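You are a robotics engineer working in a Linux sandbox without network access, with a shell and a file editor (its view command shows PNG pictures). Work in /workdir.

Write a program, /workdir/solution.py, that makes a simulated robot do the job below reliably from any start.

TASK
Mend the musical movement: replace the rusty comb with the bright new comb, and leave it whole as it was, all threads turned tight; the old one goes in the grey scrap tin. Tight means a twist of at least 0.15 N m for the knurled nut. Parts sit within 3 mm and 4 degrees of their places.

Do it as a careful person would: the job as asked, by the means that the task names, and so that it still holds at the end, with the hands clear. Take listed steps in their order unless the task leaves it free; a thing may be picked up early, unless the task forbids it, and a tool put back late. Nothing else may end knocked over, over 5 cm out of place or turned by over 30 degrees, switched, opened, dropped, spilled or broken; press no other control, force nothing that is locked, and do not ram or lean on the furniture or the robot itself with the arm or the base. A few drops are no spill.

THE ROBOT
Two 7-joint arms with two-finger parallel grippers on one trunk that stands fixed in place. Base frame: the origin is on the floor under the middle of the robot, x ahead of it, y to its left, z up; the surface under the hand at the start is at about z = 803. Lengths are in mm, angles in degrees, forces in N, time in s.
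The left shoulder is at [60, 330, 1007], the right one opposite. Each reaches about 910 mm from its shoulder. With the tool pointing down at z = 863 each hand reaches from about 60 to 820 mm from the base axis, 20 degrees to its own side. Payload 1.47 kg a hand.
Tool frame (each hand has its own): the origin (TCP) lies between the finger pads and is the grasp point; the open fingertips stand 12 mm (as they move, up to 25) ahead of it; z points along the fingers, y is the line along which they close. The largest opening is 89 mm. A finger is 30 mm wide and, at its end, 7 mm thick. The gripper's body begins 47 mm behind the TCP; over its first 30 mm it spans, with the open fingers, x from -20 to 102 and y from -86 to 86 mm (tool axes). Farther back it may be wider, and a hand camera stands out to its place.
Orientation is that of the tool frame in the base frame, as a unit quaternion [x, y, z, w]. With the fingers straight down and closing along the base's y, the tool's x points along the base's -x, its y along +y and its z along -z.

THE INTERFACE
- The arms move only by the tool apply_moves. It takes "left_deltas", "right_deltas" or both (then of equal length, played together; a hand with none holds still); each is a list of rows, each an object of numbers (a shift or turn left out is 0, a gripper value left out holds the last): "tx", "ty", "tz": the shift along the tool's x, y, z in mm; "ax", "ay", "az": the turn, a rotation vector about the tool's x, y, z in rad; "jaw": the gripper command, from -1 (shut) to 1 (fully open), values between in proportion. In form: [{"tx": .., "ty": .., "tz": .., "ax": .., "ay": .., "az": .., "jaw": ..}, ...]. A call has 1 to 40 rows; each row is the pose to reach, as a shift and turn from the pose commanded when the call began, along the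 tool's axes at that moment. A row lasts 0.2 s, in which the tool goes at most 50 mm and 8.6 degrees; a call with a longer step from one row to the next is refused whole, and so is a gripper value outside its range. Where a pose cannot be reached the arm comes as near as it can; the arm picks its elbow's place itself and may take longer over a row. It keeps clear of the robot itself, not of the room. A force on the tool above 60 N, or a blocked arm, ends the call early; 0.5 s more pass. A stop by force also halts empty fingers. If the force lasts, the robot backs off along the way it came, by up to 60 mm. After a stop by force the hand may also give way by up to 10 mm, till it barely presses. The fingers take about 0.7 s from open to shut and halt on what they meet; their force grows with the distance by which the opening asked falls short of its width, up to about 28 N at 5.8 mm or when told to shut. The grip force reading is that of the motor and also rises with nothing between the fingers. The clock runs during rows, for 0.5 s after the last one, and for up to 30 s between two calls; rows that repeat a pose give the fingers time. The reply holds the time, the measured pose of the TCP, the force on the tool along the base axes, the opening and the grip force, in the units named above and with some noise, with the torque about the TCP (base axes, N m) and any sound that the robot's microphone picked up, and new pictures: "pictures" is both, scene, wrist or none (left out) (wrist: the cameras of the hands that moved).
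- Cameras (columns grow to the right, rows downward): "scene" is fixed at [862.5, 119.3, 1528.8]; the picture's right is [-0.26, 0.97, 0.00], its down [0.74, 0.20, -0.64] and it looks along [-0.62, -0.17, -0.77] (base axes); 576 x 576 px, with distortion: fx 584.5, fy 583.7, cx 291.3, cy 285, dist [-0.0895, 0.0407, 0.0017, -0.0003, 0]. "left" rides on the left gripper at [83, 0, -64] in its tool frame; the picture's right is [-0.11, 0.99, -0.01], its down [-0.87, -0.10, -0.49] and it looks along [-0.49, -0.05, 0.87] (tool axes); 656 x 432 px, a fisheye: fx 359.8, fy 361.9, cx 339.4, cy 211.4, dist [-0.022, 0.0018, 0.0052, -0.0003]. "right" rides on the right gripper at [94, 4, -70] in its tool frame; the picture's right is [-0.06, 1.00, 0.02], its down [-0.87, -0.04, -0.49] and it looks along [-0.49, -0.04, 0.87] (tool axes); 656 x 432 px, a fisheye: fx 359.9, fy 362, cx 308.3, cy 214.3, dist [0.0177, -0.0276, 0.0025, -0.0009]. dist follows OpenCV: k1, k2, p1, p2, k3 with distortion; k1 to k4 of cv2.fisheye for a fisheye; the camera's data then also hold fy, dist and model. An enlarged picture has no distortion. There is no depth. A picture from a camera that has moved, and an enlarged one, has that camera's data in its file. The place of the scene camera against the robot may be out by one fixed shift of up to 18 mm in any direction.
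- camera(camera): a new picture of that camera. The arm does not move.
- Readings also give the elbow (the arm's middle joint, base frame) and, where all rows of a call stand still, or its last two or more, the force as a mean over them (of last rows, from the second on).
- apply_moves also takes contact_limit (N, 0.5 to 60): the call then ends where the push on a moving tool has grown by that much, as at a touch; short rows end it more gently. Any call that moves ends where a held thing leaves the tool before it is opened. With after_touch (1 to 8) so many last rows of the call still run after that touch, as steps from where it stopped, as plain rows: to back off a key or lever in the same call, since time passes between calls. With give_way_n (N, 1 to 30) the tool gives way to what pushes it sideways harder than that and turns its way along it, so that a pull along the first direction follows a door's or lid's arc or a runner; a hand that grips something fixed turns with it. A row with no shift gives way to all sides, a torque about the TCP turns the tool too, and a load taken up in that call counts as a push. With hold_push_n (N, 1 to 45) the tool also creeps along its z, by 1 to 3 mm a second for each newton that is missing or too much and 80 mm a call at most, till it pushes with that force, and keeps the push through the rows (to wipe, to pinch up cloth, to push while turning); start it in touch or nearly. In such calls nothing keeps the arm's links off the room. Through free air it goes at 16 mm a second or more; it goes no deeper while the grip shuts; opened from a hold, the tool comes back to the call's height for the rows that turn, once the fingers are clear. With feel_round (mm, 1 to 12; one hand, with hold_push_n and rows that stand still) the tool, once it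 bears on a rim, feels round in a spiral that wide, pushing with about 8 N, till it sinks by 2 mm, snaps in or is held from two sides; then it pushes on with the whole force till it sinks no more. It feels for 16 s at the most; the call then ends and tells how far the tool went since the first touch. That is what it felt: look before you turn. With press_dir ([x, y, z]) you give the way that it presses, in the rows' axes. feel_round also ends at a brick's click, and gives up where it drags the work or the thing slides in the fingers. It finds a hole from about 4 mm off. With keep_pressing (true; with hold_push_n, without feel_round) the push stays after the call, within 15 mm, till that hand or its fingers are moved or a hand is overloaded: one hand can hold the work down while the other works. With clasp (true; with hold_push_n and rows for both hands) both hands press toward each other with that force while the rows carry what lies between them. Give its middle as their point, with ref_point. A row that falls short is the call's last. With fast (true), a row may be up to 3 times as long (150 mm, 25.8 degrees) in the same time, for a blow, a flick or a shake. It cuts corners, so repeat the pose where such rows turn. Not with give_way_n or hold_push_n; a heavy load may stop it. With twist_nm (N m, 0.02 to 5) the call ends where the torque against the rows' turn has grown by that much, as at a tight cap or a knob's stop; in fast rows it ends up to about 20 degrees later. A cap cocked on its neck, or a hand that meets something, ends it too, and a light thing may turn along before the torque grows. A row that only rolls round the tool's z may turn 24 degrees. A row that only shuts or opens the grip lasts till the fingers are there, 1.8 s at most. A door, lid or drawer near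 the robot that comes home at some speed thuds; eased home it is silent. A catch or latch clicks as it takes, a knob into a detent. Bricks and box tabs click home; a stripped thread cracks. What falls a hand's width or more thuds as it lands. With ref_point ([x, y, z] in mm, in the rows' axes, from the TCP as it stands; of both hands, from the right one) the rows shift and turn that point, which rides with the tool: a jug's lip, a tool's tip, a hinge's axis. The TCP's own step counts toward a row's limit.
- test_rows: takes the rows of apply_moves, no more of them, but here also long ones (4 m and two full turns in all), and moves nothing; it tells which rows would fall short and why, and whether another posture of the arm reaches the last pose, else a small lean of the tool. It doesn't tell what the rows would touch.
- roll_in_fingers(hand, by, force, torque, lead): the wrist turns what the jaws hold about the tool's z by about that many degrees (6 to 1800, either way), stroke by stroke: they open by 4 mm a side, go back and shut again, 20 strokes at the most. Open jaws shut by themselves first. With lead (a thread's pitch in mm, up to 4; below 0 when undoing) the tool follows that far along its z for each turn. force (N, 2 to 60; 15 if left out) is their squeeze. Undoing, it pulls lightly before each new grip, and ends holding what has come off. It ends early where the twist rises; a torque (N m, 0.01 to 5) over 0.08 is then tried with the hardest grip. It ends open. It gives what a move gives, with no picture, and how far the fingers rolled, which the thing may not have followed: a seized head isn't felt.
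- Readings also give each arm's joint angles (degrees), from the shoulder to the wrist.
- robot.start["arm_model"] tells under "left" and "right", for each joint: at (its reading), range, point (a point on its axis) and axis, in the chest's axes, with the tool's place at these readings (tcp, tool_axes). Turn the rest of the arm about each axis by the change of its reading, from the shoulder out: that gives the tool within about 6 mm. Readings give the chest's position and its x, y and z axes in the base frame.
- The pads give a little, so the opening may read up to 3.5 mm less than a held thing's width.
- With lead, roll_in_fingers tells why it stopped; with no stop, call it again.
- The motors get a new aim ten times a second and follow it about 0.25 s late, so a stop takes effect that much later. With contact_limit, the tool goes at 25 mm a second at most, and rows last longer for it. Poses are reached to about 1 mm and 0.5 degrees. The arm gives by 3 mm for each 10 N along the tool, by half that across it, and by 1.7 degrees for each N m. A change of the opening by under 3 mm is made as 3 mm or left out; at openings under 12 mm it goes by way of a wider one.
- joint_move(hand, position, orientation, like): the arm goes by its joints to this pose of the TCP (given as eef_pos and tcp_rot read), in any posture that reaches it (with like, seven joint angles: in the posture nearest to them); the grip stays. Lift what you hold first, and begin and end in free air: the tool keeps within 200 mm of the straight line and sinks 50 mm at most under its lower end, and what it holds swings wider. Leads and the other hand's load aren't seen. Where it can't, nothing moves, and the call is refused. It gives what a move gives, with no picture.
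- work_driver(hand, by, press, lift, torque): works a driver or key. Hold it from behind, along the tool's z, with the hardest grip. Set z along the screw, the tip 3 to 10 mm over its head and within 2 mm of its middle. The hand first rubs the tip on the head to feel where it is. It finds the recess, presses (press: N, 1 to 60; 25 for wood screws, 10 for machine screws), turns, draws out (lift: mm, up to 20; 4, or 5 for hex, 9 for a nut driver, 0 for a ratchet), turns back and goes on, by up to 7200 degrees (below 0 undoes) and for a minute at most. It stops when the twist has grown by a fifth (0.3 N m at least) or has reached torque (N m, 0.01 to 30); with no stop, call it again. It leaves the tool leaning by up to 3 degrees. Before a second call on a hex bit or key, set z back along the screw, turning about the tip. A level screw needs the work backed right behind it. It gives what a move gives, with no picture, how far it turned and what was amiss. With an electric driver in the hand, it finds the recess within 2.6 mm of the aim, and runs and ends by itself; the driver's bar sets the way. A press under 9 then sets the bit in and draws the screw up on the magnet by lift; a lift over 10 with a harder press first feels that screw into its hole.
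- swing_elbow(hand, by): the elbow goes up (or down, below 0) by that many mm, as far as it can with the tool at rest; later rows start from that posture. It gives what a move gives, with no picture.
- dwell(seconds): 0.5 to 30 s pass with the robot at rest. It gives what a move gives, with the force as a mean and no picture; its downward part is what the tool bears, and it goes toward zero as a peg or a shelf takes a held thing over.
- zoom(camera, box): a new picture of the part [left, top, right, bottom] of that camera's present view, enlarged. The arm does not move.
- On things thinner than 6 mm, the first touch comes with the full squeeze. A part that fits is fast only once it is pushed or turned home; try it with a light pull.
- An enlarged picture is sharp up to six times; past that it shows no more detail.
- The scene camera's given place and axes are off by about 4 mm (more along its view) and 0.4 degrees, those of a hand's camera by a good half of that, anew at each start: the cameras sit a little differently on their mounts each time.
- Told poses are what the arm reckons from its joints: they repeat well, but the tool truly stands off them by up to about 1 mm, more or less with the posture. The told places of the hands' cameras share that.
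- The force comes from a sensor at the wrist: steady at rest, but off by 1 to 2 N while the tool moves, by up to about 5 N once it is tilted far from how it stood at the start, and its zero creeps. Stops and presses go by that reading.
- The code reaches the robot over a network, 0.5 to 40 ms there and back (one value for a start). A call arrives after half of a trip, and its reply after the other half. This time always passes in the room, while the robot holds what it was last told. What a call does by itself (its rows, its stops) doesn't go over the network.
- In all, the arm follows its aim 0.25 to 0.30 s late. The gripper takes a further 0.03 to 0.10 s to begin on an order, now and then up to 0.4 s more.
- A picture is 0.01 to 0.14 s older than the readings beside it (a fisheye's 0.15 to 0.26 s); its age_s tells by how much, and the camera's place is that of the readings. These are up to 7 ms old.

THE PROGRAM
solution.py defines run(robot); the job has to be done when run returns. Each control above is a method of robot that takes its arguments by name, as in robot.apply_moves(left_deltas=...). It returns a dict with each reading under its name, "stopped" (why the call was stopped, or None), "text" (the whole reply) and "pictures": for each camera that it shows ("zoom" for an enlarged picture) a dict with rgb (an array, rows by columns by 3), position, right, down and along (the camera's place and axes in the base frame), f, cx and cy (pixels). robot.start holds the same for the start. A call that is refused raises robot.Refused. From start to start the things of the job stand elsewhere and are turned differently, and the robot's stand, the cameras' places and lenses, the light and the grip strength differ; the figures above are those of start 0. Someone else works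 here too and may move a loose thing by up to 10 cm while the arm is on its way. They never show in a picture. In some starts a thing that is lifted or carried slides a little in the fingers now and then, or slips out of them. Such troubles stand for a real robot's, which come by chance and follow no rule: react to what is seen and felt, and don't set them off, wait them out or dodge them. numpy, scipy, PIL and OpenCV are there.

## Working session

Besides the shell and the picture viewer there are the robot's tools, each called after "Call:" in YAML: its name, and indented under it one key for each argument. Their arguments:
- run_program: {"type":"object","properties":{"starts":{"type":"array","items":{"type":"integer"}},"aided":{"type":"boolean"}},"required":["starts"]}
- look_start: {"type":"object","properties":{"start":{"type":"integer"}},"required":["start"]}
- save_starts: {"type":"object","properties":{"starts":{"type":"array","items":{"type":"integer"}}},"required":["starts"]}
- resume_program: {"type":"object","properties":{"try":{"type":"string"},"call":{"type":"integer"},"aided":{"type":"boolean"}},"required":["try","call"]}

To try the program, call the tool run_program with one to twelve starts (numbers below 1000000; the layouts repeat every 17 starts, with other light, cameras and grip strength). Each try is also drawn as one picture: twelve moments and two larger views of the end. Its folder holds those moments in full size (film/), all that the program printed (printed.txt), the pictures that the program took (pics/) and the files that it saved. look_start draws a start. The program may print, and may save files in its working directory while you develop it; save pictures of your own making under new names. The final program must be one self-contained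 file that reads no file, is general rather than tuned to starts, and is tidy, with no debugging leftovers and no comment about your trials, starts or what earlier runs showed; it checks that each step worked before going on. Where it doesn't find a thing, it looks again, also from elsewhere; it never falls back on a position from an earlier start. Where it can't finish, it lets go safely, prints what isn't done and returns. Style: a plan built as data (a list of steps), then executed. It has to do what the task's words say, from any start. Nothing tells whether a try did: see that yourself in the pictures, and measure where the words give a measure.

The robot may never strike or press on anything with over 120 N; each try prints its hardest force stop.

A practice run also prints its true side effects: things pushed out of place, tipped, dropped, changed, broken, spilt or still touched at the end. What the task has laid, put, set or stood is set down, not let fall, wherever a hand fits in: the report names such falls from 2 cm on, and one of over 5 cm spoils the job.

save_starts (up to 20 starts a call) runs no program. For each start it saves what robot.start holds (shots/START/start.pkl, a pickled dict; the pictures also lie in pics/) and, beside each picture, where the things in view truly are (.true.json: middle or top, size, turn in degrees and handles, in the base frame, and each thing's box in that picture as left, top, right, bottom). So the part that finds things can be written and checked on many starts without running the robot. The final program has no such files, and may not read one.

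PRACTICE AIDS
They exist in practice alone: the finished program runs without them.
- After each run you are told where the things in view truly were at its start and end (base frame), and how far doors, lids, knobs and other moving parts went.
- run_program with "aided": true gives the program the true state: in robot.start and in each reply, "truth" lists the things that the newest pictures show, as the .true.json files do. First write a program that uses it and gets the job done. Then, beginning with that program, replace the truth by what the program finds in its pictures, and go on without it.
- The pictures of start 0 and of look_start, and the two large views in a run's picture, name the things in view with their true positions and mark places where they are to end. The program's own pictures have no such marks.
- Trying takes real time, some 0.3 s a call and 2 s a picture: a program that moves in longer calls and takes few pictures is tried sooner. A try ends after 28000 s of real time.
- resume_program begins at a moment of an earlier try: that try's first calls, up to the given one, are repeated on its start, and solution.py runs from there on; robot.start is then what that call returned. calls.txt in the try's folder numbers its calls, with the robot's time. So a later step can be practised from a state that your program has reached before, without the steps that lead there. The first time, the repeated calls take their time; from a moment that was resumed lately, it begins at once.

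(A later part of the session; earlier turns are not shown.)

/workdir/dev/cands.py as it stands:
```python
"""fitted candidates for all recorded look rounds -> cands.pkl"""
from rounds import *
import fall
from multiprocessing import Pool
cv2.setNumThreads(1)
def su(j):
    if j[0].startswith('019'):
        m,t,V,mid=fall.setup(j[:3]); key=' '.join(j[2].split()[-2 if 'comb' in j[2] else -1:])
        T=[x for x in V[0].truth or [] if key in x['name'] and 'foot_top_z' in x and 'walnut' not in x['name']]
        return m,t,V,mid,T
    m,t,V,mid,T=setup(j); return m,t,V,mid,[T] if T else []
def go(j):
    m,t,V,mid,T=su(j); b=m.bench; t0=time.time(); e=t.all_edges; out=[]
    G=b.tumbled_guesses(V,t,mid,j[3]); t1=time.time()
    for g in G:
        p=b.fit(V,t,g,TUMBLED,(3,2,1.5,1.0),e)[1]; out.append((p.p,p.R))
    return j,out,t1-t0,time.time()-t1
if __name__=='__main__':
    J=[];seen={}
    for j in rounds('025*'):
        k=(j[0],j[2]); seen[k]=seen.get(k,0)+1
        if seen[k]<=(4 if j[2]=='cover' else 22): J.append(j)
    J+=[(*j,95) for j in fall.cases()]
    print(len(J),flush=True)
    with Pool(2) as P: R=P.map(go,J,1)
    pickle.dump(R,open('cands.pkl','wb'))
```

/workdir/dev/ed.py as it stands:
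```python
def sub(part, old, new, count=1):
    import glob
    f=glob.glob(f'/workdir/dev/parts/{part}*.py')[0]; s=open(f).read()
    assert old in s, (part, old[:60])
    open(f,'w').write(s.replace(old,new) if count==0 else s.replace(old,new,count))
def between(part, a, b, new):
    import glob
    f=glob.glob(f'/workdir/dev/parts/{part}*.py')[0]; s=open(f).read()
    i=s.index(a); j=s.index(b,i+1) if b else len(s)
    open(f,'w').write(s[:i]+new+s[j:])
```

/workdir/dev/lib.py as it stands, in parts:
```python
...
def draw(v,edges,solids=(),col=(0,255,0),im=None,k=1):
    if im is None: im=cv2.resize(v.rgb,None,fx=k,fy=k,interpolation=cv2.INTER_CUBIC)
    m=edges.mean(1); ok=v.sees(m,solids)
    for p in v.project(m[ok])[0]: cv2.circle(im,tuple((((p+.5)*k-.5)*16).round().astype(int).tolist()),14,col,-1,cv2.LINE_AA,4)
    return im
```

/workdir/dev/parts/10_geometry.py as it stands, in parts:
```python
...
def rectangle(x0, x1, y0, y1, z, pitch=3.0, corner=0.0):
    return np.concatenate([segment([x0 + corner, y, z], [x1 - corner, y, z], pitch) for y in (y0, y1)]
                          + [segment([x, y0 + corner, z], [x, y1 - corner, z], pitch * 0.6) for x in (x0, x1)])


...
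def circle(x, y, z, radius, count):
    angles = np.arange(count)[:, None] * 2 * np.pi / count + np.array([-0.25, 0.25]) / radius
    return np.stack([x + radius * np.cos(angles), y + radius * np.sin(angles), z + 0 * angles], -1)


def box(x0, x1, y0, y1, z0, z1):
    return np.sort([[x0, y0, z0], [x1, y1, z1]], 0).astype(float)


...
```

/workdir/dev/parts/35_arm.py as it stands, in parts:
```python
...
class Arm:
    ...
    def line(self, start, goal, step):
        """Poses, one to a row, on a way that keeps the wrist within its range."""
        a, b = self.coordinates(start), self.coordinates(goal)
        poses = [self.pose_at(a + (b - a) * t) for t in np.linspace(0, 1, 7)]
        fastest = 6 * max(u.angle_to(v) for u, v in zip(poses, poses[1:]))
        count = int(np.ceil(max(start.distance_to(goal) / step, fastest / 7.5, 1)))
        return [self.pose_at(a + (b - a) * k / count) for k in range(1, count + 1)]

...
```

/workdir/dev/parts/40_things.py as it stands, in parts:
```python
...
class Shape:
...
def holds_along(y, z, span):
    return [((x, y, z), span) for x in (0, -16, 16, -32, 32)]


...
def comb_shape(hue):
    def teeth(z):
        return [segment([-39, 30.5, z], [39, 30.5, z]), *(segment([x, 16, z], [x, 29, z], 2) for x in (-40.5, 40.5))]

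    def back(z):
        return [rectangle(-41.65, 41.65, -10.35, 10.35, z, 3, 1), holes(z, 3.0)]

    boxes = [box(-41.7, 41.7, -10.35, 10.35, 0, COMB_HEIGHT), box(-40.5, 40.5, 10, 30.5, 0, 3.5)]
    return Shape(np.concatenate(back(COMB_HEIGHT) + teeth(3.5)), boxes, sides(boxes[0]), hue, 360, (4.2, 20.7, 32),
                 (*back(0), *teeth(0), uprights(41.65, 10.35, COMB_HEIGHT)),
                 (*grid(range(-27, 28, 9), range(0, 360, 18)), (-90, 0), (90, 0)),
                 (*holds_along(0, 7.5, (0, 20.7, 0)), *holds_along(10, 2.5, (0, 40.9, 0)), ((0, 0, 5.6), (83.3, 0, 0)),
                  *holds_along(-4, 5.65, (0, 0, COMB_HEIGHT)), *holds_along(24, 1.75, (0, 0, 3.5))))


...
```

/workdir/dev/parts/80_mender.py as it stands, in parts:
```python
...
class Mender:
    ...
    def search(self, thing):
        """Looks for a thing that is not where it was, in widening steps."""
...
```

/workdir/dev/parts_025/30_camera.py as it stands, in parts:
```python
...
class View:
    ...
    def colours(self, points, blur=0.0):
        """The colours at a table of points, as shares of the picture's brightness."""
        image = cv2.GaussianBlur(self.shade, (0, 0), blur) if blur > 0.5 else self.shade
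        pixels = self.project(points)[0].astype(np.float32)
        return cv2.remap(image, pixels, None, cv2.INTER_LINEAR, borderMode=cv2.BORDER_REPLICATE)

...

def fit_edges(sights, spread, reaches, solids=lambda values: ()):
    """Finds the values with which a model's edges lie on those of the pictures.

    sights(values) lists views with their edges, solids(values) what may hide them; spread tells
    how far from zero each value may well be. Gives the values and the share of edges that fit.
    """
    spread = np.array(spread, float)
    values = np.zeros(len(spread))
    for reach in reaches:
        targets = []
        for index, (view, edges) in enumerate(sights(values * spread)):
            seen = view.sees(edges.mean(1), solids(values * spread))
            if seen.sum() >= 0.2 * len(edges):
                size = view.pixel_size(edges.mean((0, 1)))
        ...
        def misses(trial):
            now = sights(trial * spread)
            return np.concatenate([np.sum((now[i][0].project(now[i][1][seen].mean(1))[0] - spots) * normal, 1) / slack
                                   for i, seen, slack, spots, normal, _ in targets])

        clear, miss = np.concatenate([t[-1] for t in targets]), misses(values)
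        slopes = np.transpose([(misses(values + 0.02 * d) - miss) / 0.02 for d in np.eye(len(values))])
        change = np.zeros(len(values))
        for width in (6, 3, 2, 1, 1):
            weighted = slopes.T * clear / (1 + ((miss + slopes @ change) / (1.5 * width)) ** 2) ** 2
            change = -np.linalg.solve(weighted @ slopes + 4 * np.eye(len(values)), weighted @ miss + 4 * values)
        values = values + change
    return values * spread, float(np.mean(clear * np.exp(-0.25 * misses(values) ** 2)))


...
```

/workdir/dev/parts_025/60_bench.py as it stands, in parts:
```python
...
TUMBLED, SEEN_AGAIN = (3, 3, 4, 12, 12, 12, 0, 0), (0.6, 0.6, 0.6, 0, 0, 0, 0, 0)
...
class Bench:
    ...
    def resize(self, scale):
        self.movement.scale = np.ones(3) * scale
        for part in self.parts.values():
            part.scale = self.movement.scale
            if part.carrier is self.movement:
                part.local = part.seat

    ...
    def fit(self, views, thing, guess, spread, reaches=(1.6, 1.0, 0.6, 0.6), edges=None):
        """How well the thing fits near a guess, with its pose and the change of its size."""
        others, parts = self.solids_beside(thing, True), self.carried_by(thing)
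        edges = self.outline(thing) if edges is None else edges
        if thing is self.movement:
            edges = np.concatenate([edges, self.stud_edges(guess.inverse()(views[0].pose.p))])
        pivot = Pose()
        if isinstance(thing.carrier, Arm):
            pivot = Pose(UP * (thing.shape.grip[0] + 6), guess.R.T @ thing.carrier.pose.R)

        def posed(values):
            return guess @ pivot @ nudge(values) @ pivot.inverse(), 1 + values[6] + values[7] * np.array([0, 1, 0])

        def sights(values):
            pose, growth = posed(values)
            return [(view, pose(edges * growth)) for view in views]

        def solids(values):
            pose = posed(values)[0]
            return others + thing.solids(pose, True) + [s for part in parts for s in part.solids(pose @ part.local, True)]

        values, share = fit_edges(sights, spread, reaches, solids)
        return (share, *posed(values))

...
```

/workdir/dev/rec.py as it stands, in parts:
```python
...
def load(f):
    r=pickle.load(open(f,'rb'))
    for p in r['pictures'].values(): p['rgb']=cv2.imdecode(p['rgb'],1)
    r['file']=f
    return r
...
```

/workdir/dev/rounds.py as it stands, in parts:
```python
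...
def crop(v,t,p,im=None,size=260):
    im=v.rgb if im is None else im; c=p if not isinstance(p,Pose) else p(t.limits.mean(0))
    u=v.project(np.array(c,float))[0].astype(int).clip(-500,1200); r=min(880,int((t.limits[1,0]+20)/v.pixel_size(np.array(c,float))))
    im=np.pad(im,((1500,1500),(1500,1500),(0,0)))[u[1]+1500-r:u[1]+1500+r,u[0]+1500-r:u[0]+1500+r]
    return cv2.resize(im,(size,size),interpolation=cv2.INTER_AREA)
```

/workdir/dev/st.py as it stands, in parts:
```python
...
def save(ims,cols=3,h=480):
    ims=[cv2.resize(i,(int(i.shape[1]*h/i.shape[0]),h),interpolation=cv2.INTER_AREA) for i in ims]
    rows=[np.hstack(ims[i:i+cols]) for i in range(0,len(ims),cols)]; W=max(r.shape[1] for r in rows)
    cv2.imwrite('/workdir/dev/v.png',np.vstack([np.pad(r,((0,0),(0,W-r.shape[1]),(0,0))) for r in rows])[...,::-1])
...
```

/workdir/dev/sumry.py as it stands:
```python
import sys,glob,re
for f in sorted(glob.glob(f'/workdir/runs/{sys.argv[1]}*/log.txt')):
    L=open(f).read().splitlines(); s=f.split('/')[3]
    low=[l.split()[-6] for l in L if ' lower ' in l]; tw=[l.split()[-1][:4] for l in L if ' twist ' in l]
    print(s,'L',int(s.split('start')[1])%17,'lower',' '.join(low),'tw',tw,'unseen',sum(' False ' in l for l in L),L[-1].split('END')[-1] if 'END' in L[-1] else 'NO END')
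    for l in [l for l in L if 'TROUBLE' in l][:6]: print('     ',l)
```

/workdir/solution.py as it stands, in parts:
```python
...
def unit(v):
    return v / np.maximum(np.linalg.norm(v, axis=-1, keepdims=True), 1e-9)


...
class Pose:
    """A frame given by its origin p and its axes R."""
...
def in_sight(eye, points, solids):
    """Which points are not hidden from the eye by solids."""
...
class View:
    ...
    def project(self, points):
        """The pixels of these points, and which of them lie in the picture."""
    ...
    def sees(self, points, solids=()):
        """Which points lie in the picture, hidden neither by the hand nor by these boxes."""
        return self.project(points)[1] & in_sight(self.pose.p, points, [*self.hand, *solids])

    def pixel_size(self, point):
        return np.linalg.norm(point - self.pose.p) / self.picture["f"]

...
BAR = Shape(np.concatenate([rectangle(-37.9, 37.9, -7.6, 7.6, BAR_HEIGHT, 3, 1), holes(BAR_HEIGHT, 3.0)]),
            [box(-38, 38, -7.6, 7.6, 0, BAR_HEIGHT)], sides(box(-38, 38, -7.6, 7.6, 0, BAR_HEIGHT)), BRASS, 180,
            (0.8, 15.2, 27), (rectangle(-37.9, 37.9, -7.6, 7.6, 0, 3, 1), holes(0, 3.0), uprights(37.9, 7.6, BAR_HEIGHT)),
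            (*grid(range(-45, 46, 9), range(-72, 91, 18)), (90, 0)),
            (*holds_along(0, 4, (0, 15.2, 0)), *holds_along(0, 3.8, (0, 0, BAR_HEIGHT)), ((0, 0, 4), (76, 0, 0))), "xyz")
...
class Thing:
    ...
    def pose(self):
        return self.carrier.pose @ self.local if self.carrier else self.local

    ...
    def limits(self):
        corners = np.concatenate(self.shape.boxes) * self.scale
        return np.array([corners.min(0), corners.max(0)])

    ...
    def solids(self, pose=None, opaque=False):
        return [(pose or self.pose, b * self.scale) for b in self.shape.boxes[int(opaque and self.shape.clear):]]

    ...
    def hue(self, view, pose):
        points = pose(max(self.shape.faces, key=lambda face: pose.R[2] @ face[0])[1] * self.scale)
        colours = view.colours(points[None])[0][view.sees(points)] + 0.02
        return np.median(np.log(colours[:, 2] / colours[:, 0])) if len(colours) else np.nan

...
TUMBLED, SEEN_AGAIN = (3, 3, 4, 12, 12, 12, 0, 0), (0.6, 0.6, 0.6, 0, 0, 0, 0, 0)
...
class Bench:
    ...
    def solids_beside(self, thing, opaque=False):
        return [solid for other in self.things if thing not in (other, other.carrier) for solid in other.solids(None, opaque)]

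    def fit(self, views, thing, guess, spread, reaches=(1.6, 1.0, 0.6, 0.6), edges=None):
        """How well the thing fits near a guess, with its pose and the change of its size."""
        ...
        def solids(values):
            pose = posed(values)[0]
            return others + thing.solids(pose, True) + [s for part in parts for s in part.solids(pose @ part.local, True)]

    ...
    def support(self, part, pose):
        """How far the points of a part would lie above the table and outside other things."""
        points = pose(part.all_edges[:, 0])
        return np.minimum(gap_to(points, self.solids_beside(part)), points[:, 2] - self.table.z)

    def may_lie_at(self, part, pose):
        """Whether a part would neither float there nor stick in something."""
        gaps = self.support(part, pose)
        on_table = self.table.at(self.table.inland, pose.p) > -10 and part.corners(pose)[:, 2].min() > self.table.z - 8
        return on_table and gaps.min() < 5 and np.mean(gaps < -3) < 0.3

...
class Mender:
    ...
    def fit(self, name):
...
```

View /workdir/dev/v.png

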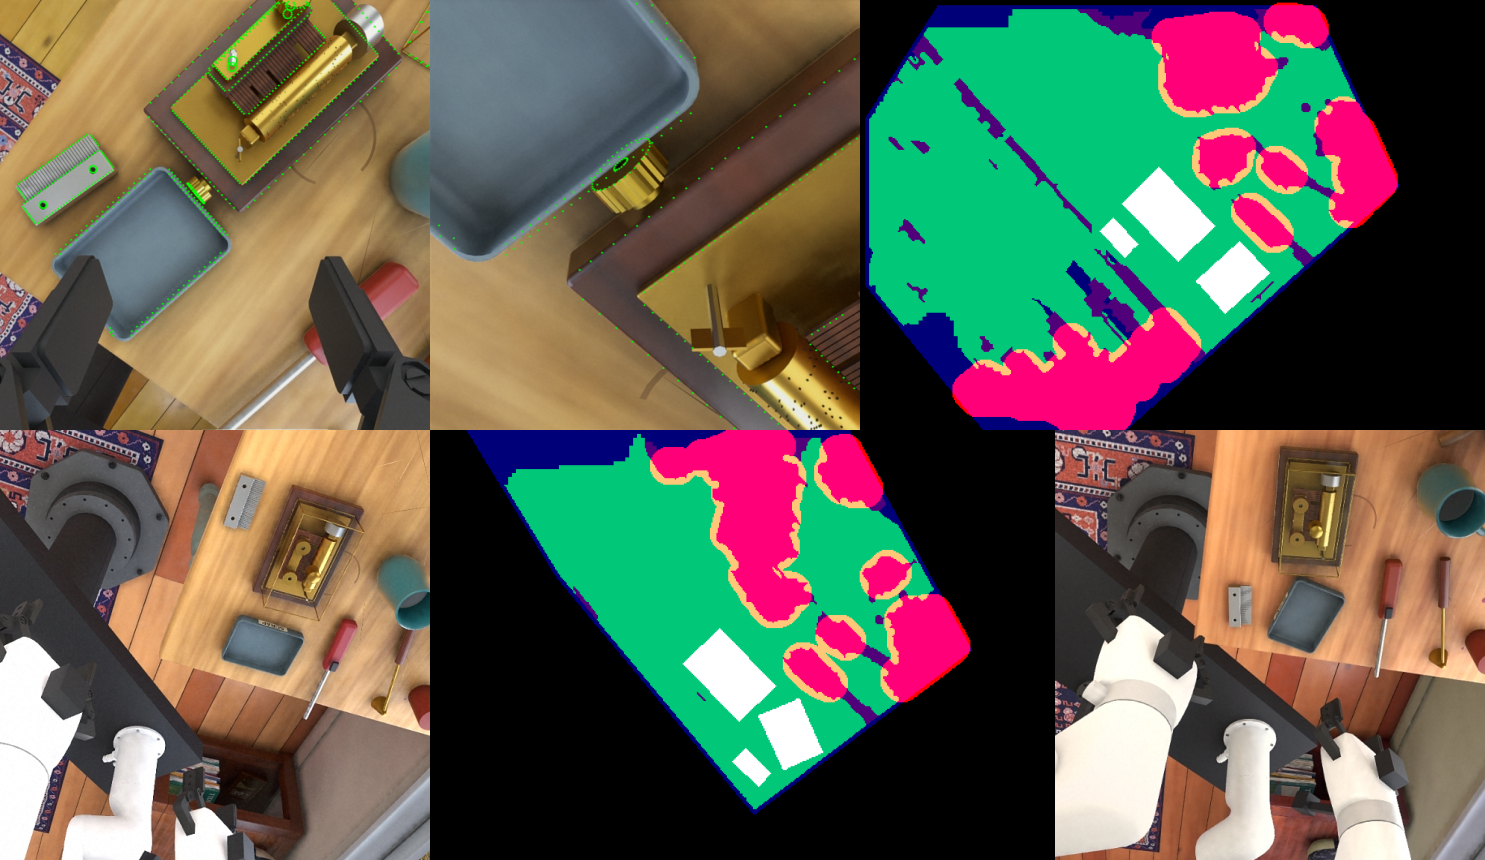

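```bash
cd /workdir/dev; cat > feats.py <<'E'
from cands import *
def slope(v,P):
    s=max(0.5,0.5/v.pixel_size(P.mean(0))); key=round(s*2)/2
    if not hasattr(v,'_g'): v._g={}
    if key not in v._g:
        im=cv2.GaussianBlur(np.log(v.shade+0.25),(0,0),key); v._g[key]=np.sqrt(sum((cv2.Sobel(im,-1,*o)/8)**2 for o in((1,0),(0,1))).sum(-1))
    u=v.project(P)[0].round().astype(int)
    return v._g[key][u[:,1],u[:,0]]/v.pixel_size(P.mean(0))
def go2(r):
    j,out=r[:2]; m,t,V,mid,T=su(j); b=m.bench; e=t.all_edges; F=[]; c=t.limits.mean(0)
    for p,R in out:
        p=Pose(p,R); fs=[b.fit([v],t,p,SEEN_AGAIN,(1.0,0.6),e) for v in V]; sh=[f[0] for f in fs]
        if np.mean(sorted(sh)[1:])<0.42: continue
        own=t.solids(p,True); oth=b.solids_beside(t,True); P=p(np.concatenate([f[1] for f in t.shape.faces])*t.scale); N=np.concatenate([[f[0]]*len(f[1]) for f in t.shape.faces])@p.R.T
        vis=[v.sees(p(e.mean(1)),own+oth).sum()/max(1,in_sight(v.pose.p,p(e.mean(1)),own).sum()) for v in V]
        S=[]
        for v in V:
            ok=v.sees(P,own+oth)&((unit(v.pose.p-P)*N).sum(1)>0.3)
            S.append(slope(v,P[ok]) if ok.any() else np.zeros(0))
        x=min(T,key=lambda x:np.linalg.norm(x['centre']-p(c))) if T else None
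        tilt=np.degrees(np.arccos(p.R[2,2])); dt=99
        if x:
            dt=abs(tilt-x['tilt']); dt=min(dt,abs(180-tilt-x['tilt'])) if t.shape is BAR else dt
        g=b.support(t,p)
        F.append(dict(p=p.p,R=p.R,sh=sh,vis=vis,S=S,err=np.linalg.norm(x['centre']-p(c)) if x else 999,dt=dt,tilt=tilt,lie=b.may_lie_at(t,p),gmin=g.min(),pen=np.mean(g<-3),hue=[t.hue(v,p) for v in V]))
    return j,F,(min(np.abs(x['centre']-mid)[:2].max() for x in T) if T else 999),(T[0]['tilt'] if T else -1)
if __name__=='__main__':
    with Pool(2) as P: R=P.map(go2,pickle.load(open('cands.pkl','rb')),1)
    pickle.dump(R,open('feats.pkl','wb'))
E
(time python3 feats.py) > feats.log 2>&1 &
sleep 8; cat feats.log; printf 'def run(robot):\n    robot.dwell(seconds=0.5)\n' > ../solution.py
```

```text
(no output)
```

Call:
resume_program:
  try: "026_start184"
  call: 229

```text
start 184: the program ran to its end; ended at 493 s after 1 calls; force stops 0; side effects: rusty comb is still touched; rusty comb was dropped, not set down; picture: runs/027_start184/film.png
truly, at the start (base frame, mm): bright new comb middle [367.0, 65.0, 803.0], turned 149.0 degrees; brass clamp bar middle [591.0, -31.0, 851.0], turned 164.0 degrees; clear dust cover middle [584.0, -53.0, 859.0], turned 164.0 degrees; knurled nut middle [616.0, -38.0, 862.0], turned -169.0 degrees; knurled nut middle [566.0, -24.0, 861.0], turned -66.0 degrees; rusty comb middle [588.0, -40.0, 841.0], turned 164.0 degrees; scrap tin top [388.0, -46.0, 801.0], turned -180.0 degrees; lighter trigger middle [384.0, -215.0, 828.0], slid to -0.0 (shut 0.0, open 3.0); long gas lighter middle [353.0, -209.0, 809.0], turned 168.0 degrees; candle snuffer middle [388.0, -306.0, 814.0], turned 177.0 degrees; plant jug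 middle [591.0, -226.0, 858.0], turned -68.0 degrees; pillar candle middle [412.0, -407.0, 847.0], turned 145.0 degrees; grey scrap tin middle [388.0, -46.0, 807.0], turned -180.0 degrees; music box crank middle [603.0, -278.0, 822.0], turned to -0.0 degrees (shut 0.0, open 360.0); musical movement middle [584.0, -53.0, 831.0], turned 164.0 degrees; music box lid middle [706.0, -344.0, 877.0], turned to -0.0 degrees (shut 0.0, open 100.0)
truly, at the end (base frame, mm): bright new comb middle [367.0, 65.0, 803.0], turned 149.0 degrees; brass clamp bar middle [654.0, 41.0, 801.0], turned 177.0 degrees; clear dust cover middle [750.0, -121.0, 837.0], turned 80.0 degrees; knurled nut middle [468.0, 53.0, 804.0], turned -88.0 degrees; knurled nut middle [565.0, 53.0, 804.0], turned -108.0 degrees; rusty comb middle [389.0, -47.0, 819.0], turned -180.0 degrees; scrap tin top [388.0, -47.0, 801.0], turned -180.0 degrees; grey scrap tin middle [388.0, -47.0, 807.0], turned -180.0 degrees; lighter trigger middle [384.0, -215.0, 828.0], slid to -0.0 (shut 0.0, open 3.0); long gas lighter middle [353.0, -209.0, 809.0], turned 168.0 degrees; musical movement middle [584.0, -54.0, 831.0], turned 165.0 degrees; candle snuffer middle [388.0, -306.0, 814.0], turned 177.0 degrees; plant jug middle [591.0, -226.0, 858.0], turned -68.0 degrees; pillar candle middle [412.0, -407.0, 847.0], turned 145.0 degrees; music box crank middle [603.0, -278.0, 822.0], turned to -0.0 degrees (shut 0.0, open 360.0); pillar candle middle [297.0, -511.0, 831.0], turned 156.0 degrees
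truly, parts that move: lighter trigger slides from 0 (shut) to 3 (open) mm: -0 at the start, -0 to -0 on the way, -0 at the end; music box crank turns from 0 (shut) to 360 (open) degrees: -0 at the start, -0 to -0 on the way, -0 at the end; music box lid turns from 0 (shut) to 100 (open) degrees: -0 at the start, -0 to -0 on the way, -0 at the end; typewriter stop key slides from 0 (shut) to 12 (open) mm: -0 at the start, -0 to -0 on the way, -0 at the end; typewriter P key slides from 0 (shut) to 12 (open) mm: -0 at the start, -0 to -0 on the way, -0 at the end; typewriter L key slides from 0 (shut) to 12 (open) mm: -0 at the start, -0 to -0 on the way, -0 at the end; typewriter comma key slides from 0 (shut) to 12 (open) mm: -0 at the start, -0 to -0 on the way, -0 at the end; typewriter 0 key slides from 0 (shut) to 12 (open) mm: -0 at the start, -0 to -0 on the way, -0 at the end
```

```bash
cd /workdir/dev; python3 sumry.py 021 | grep -v TROUBLE | sed 's/.*lower//; s/tw.*//' | cut -c1-100 | head -12; cat > t.py <<'E'
import glob,re
for f in sorted(glob.glob('../runs/02[16]*/log.txt')):
    L=open(f).read().splitlines(); step=''; o=[]
    for i,l in enumerate(L):
        if 'STEP' in l: step=l; k=0
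        if 'on its stud' in step and ' lower ' in l and 'nut' in l:
            a=re.search(r'inhand \((\S+) (\S+) (\S+) .*ERR (\S+) (\S+) (\S+)',L[i-2]); b=re.search(r'ERR (\S+) (\S+) (\S+)',L[i-1])
            if a and b: o.append(('| ' if k==0 else '')+f"{l.split()[4]}"+(f" [in {a[1]} {a[3]} e {a[4]} {a[5]} {a[6]} m {b[1]} {b[2]}]" if k==0 else '')); k+=1
    if o: print(f[8:20],*o)
E
python3 t.py; cat feats.log
```

```text
 1.0 0.7 0.7 -0.3 1.3 0.2 0.5 9.6 10.3 3.7 7.3 10.5 3.5 -1.5 
 0.6 0.2 1.7 0.5 0.8 0.3 -0.6 10.6 10.9 4.5 4.6 1.0 
 -0.1 0.7 0.7 0.3 1.1 -0.3 -0.4 5.3 5.2 1.4 
 1.4 0.9 1.1 -0.4 1.2 
 2.4 -1.1 -1.1 -1.0 0.3 -0.4 -0.3 4.2 5.5 1.1 
 1.0 0.1 0.2 -0.6 1.3 -0.2 0.6 10.4 11.3 6.9 7.9 11.0 5.3 1.4 
 -0.8 1.2 
 0.5 1.0 1.3 -0.3 0.6 -0.1 0.4 5.6 5.2 0.9 
  
 1.7 0.2 
 1.7 0.8 0.3 -0.8 0.8 -0.2 0.1 4.8 4.6 1.9 
 0.3 0.7 1.7 0.0 1.2 -0.3 -0.6 4.7 10.0 10.5 4.9 0.4 
021_start170 | 9.6 [in 0.2 27.8 e -0.5 0.1 0.2 m -0.1 0.6] 10.3 3.7 | 7.3 [in 0.2 28.3 e -1.1 0.4 -0.0 m 0.1 0.5] 10.5 3.5
021_start171 | 10.6 [in -0.2 27.6 e -0.5 0.2 0.2 m -0.2 -0.0] 10.9 4.5 | 4.6 [in 0.5 27.9 e 0.1 0.0 1.2 m 0.9 1.1]
021_start172 | 5.3 [in -0.3 27.7 e -1.0 0.5 0.5 m -0.8 -0.2] | 5.2 [in -0.4 27.7 e -0.7 -0.5 0.3 m 0.1 -0.3]
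021_start174 | 4.2 [in 0.4 27.3 e 1.5 -0.8 1.5 m 1.6 -0.6] | 5.5 [in 0.1 28.0 e 1.1 -0.1 3.1 m 0.9 -1.1]
021_start175 | 10.4 [in 0.3 26.6 e 0.2 -0.2 0.9 m -0.1 -0.3] 11.3 6.9 | 7.9 [in -0.8 27.8 e -0.6 0.1 0.0 m 0.1 0.0] 11.0 5.3
021_start177 | 5.6 [in 0.4 27.8 e 0.2 -1.0 0.8 m -0.3 -0.7] | 5.2 [in -0.2 28.0 e 0.4 -0.8 0.5 m 0.2 -1.3]
021_start180 | 4.8 [in 0.3 27.5 e 0.2 -0.6 0.3 m 1.0 -0.5] | 4.6 [in -0.5 27.7 e -0.5 -0.0 0.1 m 0.1 0.5]
021_start181 | 4.7 [in -0.5 27.3 e -1.2 -0.7 -0.4 m 0.4 -0.6] | 10.0 [in 0.0 30.5 e -0.6 -0.6 -0.2 m 0.2 0.1] 10.5 4.9
026_start182 | 3.9 [in -0.0 27.7 e 0.4 -0.8 1.9 m 1.0 -0.1] | 4.2 [in -0.1 28.1 e 0.6 -1.2 1.6 m 1.2 -0.7]
026_start183 | 3.7 [in -0.7 28.9 e -0.4 -0.9 0.2 m 0.6 -0.8] | 9.0 [in 0.3 27.5 e -0.4 -1.2 0.0 m 0.3 -0.8] 10.6 4.3
026_start184 | 9.7 [in 0.1 28.4 e -0.3 1.4 -0.3 m 0.3 1.7] 9.7 3.4 | 9.5 [in 0.1 28.4 e -0.7 0.8 0.1 m 0.2 1.5] 9.9 3.9
026_start185 | 5.2 [in 0.1 27.2 e -1.1 -0.3 -0.0 m -0.0 -0.3] | 5.3 [in 0.3 28.0 e 0.1 0.1 0.1 m 0.1 -0.1]
026_start187 | 3.3 [in -0.6 28.0 e 0.1 -0.2 0.5 m -0.0 -0.3] | 3.5 [in -0.2 28.5 e -0.3 -0.3 -0.1 m 0.5 0.3]
026_start188 | 10.2 [in -0.3 28.1 e -0.6 -0.7 0.1 m 1.1 0.2] 10.3 4.6 | 10.1 [in -0.4 28.2 e 0.1 0.1 0.3 m 0.9 0.5] 10.9 4.5
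026_start189 | 7.1 [in 0.0 27.7 e -0.2 -0.8 -0.1 m 0.6 -0.4] 7.2 5.7 | 6.1 [in 0.3 32.5 e 0.1 -0.6 1.0 m 0.7 -0.2]
026_start190 | 3.6 [in 0.3 28.4 e -1.0 -0.6 0.1 m -0.3 -0.3] | 4.0 [in -0.1 27.6 e 0.1 -0.1 0.7 m -0.2 -0.0]
026_start191 | 5.3 [in -0.0 28.2 e 0.3 -0.4 0.3 m 0.2 -0.3] | 4.8 [in 0.5 28.1 e 0.4 -0.3 -0.1 m 0.9 -0.3]
026_start192 | 10.7 [in -0.8 27.3 e -1.3 -1.2 0.1 m 1.1 -0.8] 10.6 7.5 10.8 10.6 9.8 5.2 | 5.3 [in 0.2 28.0 e -0.2 -0.2 0.3 m 0.7 -0.1]

real	1m18.875s
user	2m32.989s
sys	0m2.138s
```

```bash
cd /workdir/dev; cat > t.py <<'E'
import pickle,numpy as np
import cv2
R=pickle.load(open('feats.pkl','rb'))
def f(c):
    S=np.concatenate(c['S']); return np.mean(sorted(c['sh'])[1:]), (np.mean(1/(1+(S/0.08)**2)) if len(S) else -0.05), np.mean(c['vis'])
im=np.full((420,1640,3),255,'u1')
for k,kind in enumerate(('nut','bar','comb','cover')):
    cv2.rectangle(im,(k*410,0),(k*410+400,400),(0,0,0)); cv2.putText(im,kind,(k*410+5,15),0,.6,(0,0,0))
    for g in (.6,.8): cv2.line(im,(k*410+int((g-.4)/.6*400),0),(k*410+int((g-.4)/.6*400),400),(200,200,200)); cv2.line(im,(k*410,int(400-g*400)),(k*410+400,int(400-g*400)),(200,200,200))
    for j,F,off,T in R:
        if kind not in j[2]: continue
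        F=[c for c in F if c['lie']]
        good=[c for c in F if c['err']<(6 if kind=='cover' else 3.5) and c['dt']<10]; bad=[c for c in F if c['err']>15 and (T>=0 or kind!='nut' or j[1]>200)]
        for c in bad: a=f(c); cv2.circle(im,(k*410+int((a[0]-.4)/.6*400),int(400-a[1]*400)),2,(0,0,255) if a[2]>.6 else (255,0,255),-1)
        if good: a=max(map(f,good)); cv2.circle(im,(k*410+int((a[0]-.4)/.6*400),int(400-a[1]*400)),4,(0,160,0) if a[2]>.6 else (255,100,0),-1)
        if off<j[3] and (not good or a[0]<.6): print(j,'T',T,'off',round(off),np.round(a,2) if good else [(round(c['err']),round(c['tilt']),np.round(f(c),2).tolist()) for c in sorted(F,key=lambda c:c['err'])[:1]])
cv2.imwrite('v.png',im)
E
python3 t.py
```

```text
('025_start160', 290, 'new comb', 100) T 90 off 51 [(1, 75, [0.62, 0.62, 1.0])]
('025_start160', 299, 'new comb', 28) T 90 off 2 [0.56 0.83 1.  ]
('025_start160', 348, 'new comb', 100) T 90 off 94 [(2, 71, [0.52, 0.53, 0.89])]
('025_start160', 557, 'new comb', 100) T 90 off 86 [(75, 59, [0.44, 0.53, 0.98])]
('025_start163', 274, 'new comb', 100) T 90 off 43 [(4, 97, [0.55, 0.48, 1.0])]
('025_start163', 434, 'new comb', 100) T 90 off 98 [(1, 112, [0.54, 0.66, 1.0])]
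('019_start119', 225, 'rusty comb', 95) T 121 off 37 [(1, 60, [0.71, 0.75, 0.93])]
('019_start134', 270, 'new comb', 95) T 90 off 90 [0.6  0.57 1.  ]
('019_start119', 266, 'cover', 95) T 24 off 34 [0.55 0.22 0.92]
```

View /workdir/dev/v.png

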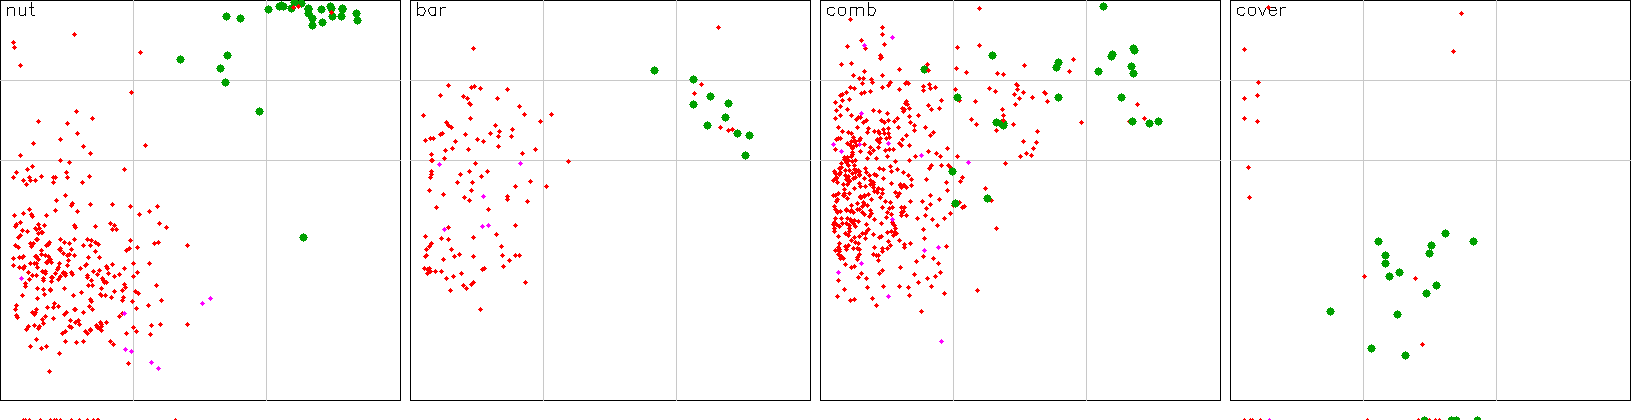

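```bash
cd /workdir/dev; cat > t.py <<'E'
from cands import *
R=pickle.load(open('feats.pkl','rb')); ims=[]; ims2=[]
sc=lambda c:np.mean(sorted(c['sh'])[1:])
for j,F,off,T in R:
    if 'comb' not in j[2]: continue
    F=[c for c in F if c['lie']]; bad=[c for c in F if c['err']>15 and sc(c)>.6]
    if bad:
        c=max(bad,key=sc); m,t,V,mid,_=su(j); p=Pose(c['p'],c['R']); v=V[int(np.argmax(c['sh']))]
        im=crop(v,t,p,draw(v,p(t.all_edges),t.solids(p,True)),170); cv2.putText(im,f"{j[0][-3:]} {j[1]} {sc(c):.2f} {c['tilt']:.0f}",(2,12),0,.42,(255,255,255)); ims.append(im)
    if j[:2] in (('025_start160',299),('025_start160',454),('025_start163',286)):
        c=max([c for c in F if c['err']<3.5 and c['dt']<10],key=sc); m,t,V,mid,_=su(j); p=Pose(c['p'],c['R']); print(j,c['sh'],c['tilt'])
        v=V[1 if j[1]==286 else 0]; ims2.append(crop(v,t,p,draw(v,p(t.all_edges),t.solids(p,True)),510))
print(len(ims)); save(ims,9,170); a=cv2.imread('v.png'); b=np.hstack(ims2)[...,::-1]; cv2.imwrite('v.png',np.vstack([np.pad(a,((0,0),(0,1530-a.shape[1]),(0,0))),b]))
E
python3 t.py
```

```text
('025_start160', 299, 'new comb', 28) [0.5081052839132998, 0.32964263915713904, 0.604771021620159] 85.72924510788916
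('025_start160', 454, 'new comb', 100) [0.5933925039493899, 0.6185427949834802, 0.5474541938900324] 90.83060208326566
('025_start163', 286, 'new comb', 28) [0.7151303645807051, 0.4756109552770994, 0.6156008850273849] 90.52934253644308
32
```

View /workdir/dev/v.png

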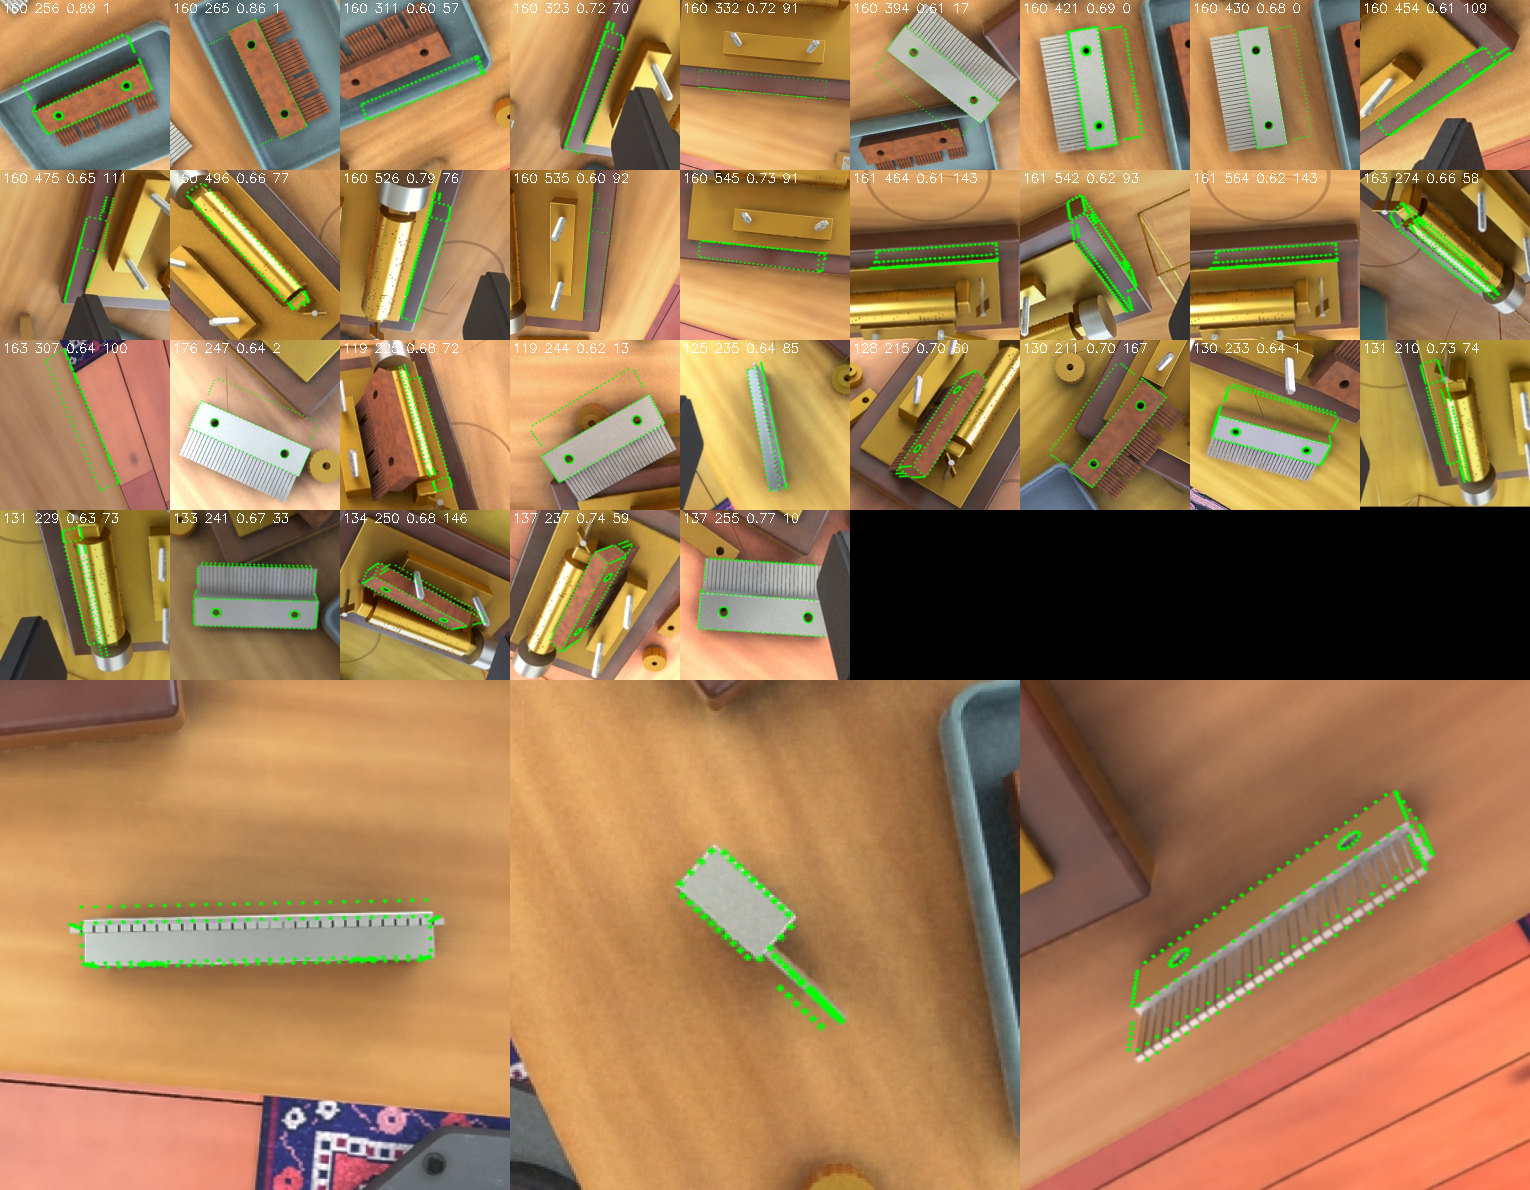

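```bash
cd /workdir/dev; cat > e.py <<'E'
from ed import *
sub('40_things','box(-40.5, 40.5, 10, 30.5, 0, 3.5)]','box(-40.5, 40.5, 10, 30.5, 1.6, 3.5)]')
sub('40_things','*teeth(0)','*teeth(1.6)')
sub('40_things','holds_along(24, 1.75, (0, 0, 3.5))','holds_along(24, 2.55, (0, 0, 1.9))')
sub('30_camera','''    return values * spread, float(np.mean(clear * np.exp(-0.25 * misses(values) ** 2)))''','''    normals = np.concatenate([t[-2] for t in targets])
    rarity = np.sum(normals @ np.linalg.pinv(normals.T @ normals) * normals, 1)
    return values * spread, np.average(clear * np.exp(-0.25 * misses(values) ** 2), weights=rarity if strict else None)''')
sub('30_camera','solids=lambda values: ()):','solids=lambda values: (), strict=False):')
sub('30_camera','''Gives the values and the share of edges that fit.
''','''Gives the values and the share of edges that fit;
    if strict, the edges that run across count as much in it as those that run along.
''')
sub('60_bench','fit_edges(sights, spread, reaches, solids)','fit_edges(sights, spread, reaches, solids, strict=spread is SEEN_AGAIN)')
E
python3 e.py
python3 - <<'E'
s=open('feats.py').read()
s=s.replace("p=Pose(p,R); fs","p=Pose(p,R)\n        if 'comb' in j[2]: p=b.fit(V,t,p,TUMBLED,(1.5,1.0),e)[1]\n        fs")
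s=s.replace("hue=[","light=[np.median(v.colours(p(max(t.shape.faces,key=lambda f:p.R[2]@f[0])[1]*t.scale)[None])) for v in V],hue=[")
open('feats.py','w').write(s)
E
cat > sc.py <<'E'
import pickle,numpy as np
import cv2
R=pickle.load(open('feats.pkl','rb'))
def f(c):
    S=np.concatenate(c['S']); return np.mean(sorted(c['sh'])[1:]), (np.mean(1/(1+(S/0.08)**2)) if len(S) else -0.05) if kind!='new comb' else max(c['light'])/2, np.mean(c['vis'])
im=np.full((420,2050,3),255,'u1')
for k,kind in enumerate(('nut','bar','rusty comb','new comb','cover')):
    cv2.rectangle(im,(k*410,0),(k*410+400,400),(0,0,0)); cv2.putText(im,kind,(k*410+5,15),0,.6,(0,0,0))
    for g in (.6,.8): cv2.line(im,(k*410+int((g-.4)/.6*400),0),(k*410+int((g-.4)/.6*400),400),(200,200,200)); cv2.line(im,(k*410,int(400-g*400)),(k*410+400,int(400-g*400)),(200,200,200))
    for j,F,off,T in R:
        if kind not in j[2]: continue
        F=[c for c in F if c['lie']]
        good=[c for c in F if c['err']<(6 if kind=='cover' else 3.5) and c['dt']<10]
        if T<0 and F and max(map(f,F))[0]>.74: good=[max(F,key=f)]
        bad=[c for c in F if c['err']>15 and not any(np.linalg.norm(c['p']-g['p'])<25 for g in good)]
        if bad: a=max(map(f,bad)); cv2.circle(im,(k*410+int((a[0]-.4)/.6*400),int(400-a[1]*400)),3,(0,0,255),-1); a[0]>.6 and print('BAD',j,T,np.round(a,2))
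        if good: a=max(map(f,good)); cv2.circle(im,(k*410+int((a[0]-.4)/.6*400),int(400-a[1]*400)),4,(0,160,0) if a[2]>.6 else (255,100,0),-1)
        if off<j[3] and (not good or a[0]<.62 or max(map(f,F))[0]>a[0]+.01): print(j,'T',T,'off',round(off),np.round(a,2) if good else '', [(round(c['err']),round(c['tilt']),np.round(f(c),2).tolist()) for c in sorted(F,key=f)[-1:]])
cv2.imwrite('v.png',cv2.resize(im,None,fx=.75,fy=.75,interpolation=cv2.INTER_AREA))
E
python3 feats.py; python3 sc.py
```

```text
BAD ('025_start129', 129, 'first nut', 28) -1 [0.73 0.72 1.  ]
BAD ('025_start129', 153, 'first nut', 100) -1 [0.71 0.2  1.  ]
BAD ('025_start129', 162, 'first nut', 28) -1 [0.7  0.88 1.  ]
BAD ('025_start129', 286, 'second nut', 28) 90 [0.62 0.08 0.42]
BAD ('025_start129', 308, 'second nut', 100) 90 [0.7  0.25 0.49]
BAD ('025_start129', 317, 'second nut', 28) 90 [0.64 0.19 0.87]
BAD ('025_start144', 172, 'first nut', 100) 0 [0.64 0.39 0.89]
BAD ('025_start144', 401, 'second nut', 100) 0 [0.63 0.48 0.89]
BAD ('025_start144', 439, 'second nut', 100) 0 [0.61 0.47 0.82]
BAD ('025_start163', 181, 'second nut', 100) 90 [0.9  0.97 0.92]
('025_start163', 181, 'second nut', 100) T 90 off 5 [0.86 0.41 0.86] [(85, 1, [0.9, 0.97, 0.92])]
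BAD ('025_start163', 193, 'second nut', 28) 90 [0.85 0.98 0.93]
BAD ('019_start126', 137, 'first nut', 95) -1 [0.72 0.66 1.  ]
BAD ('019_start126', 220, 'second nut', 95) -1 [0.62 0.64 0.98]
BAD ('019_start128', 104, 'first nut', 95) 0 [0.65 0.43 0.61]
BAD ('019_start130', 169, 'second nut', 95) 90 [0.62 0.32 0.85]
BAD ('019_start133', 181, 'second nut', 95) 180 [0.68 0.24 0.44]
BAD ('019_start137', 112, 'first nut', 95) -1 [0.61 0.25 0.85]
BAD ('019_start141', 126, 'first nut', 95) 0 [0.62 0.39 0.96]
BAD ('019_start141', 213, 'second nut', 95) 0 [0.63 0.39 0.93]
BAD ('019_start119', 225, 'rusty comb', 95) 121 [0.62 0.78 0.98]
('019_start119', 225, 'rusty comb', 95) T 121 off 37  [(1, 60, [0.7, 0.75, 0.9])]
BAD ('019_start128', 215, 'rusty comb', 95) -1 [0.71 0.78 0.96]
BAD ('019_start137', 237, 'rusty comb', 95) -1 [0.72 0.77 0.99]
('025_start160', 290, 'new comb', 100) T 90 off 51  [(2, 76, [0.66, 0.72, 1.0])]
('025_start160', 348, 'new comb', 100) T 90 off 94  [(2, 72, [0.51, 0.72, 0.89])]
BAD ('025_start160', 496, 'new comb', 100) 90 [0.61 0.77 0.88]
('025_start160', 557, 'new comb', 100) T 90 off 86  [(179, 54, [0.52, 0.72, 0.81])]
BAD ('025_start161', 542, 'new comb', 100) 180 [0.62 0.46 0.56]
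('025_start163', 274, 'new comb', 100) T 90 off 43  [(4, 99, [0.59, 0.64, 1.0])]
BAD ('025_start163', 307, 'new comb', 100) 90 [0.63 0.65 1.  ]
('025_start163', 434, 'new comb', 100) T 90 off 98 [0.59 0.8  1.  ] [(3, 90, [0.59, 0.8, 1.0])]
BAD ('019_start125', 235, 'new comb', 95) -1 [0.61 0.68 1.  ]
BAD ('019_start133', 241, 'new comb', 95) -1 [0.7  0.79 0.93]
('019_start134', 270, 'new comb', 95) T 90 off 90 [0.55 0.72 1.  ] [(2, 90, [0.55, 0.72, 1.0])]
BAD ('025_start120', 53, 'cover', 100) 67 [ 0.69 -0.05  0.97]
BAD ('025_start120', 62, 'cover', 100) 67 [ 0.69 -0.05  0.91]
BAD ('025_start157', 49, 'cover', 100) 70 [ 0.67 -0.05  0.8 ]
('025_start157', 67, 'cover', 100) T 70 off 49 [0.61 0.13 0.98] [(3, 69, [0.61, 0.13, 0.98])]
BAD ('025_start173', 53, 'cover', 100) 90 [0.73 0.87 0.99]
BAD ('025_start173', 62, 'cover', 100) 90 [ 0.71 -0.05  0.85]
BAD ('025_start173', 83, 'cover', 100) 90 [0.74 0.97 0.91]
('019_start119', 266, 'cover', 95) T 24 off 34 [0.55 0.22 0.92] [(3, 24, [0.55, 0.22, 0.92])]
BAD ('019_start128', 257, 'cover', 95) -1 [0.68 0.3  0.92]
BAD ('019_start133', 262, 'cover', 95) -1 [0.69 0.14 0.97]
BAD ('019_start137', 276, 'cover', 95) -1 [0.6  0.31 0.87]
```

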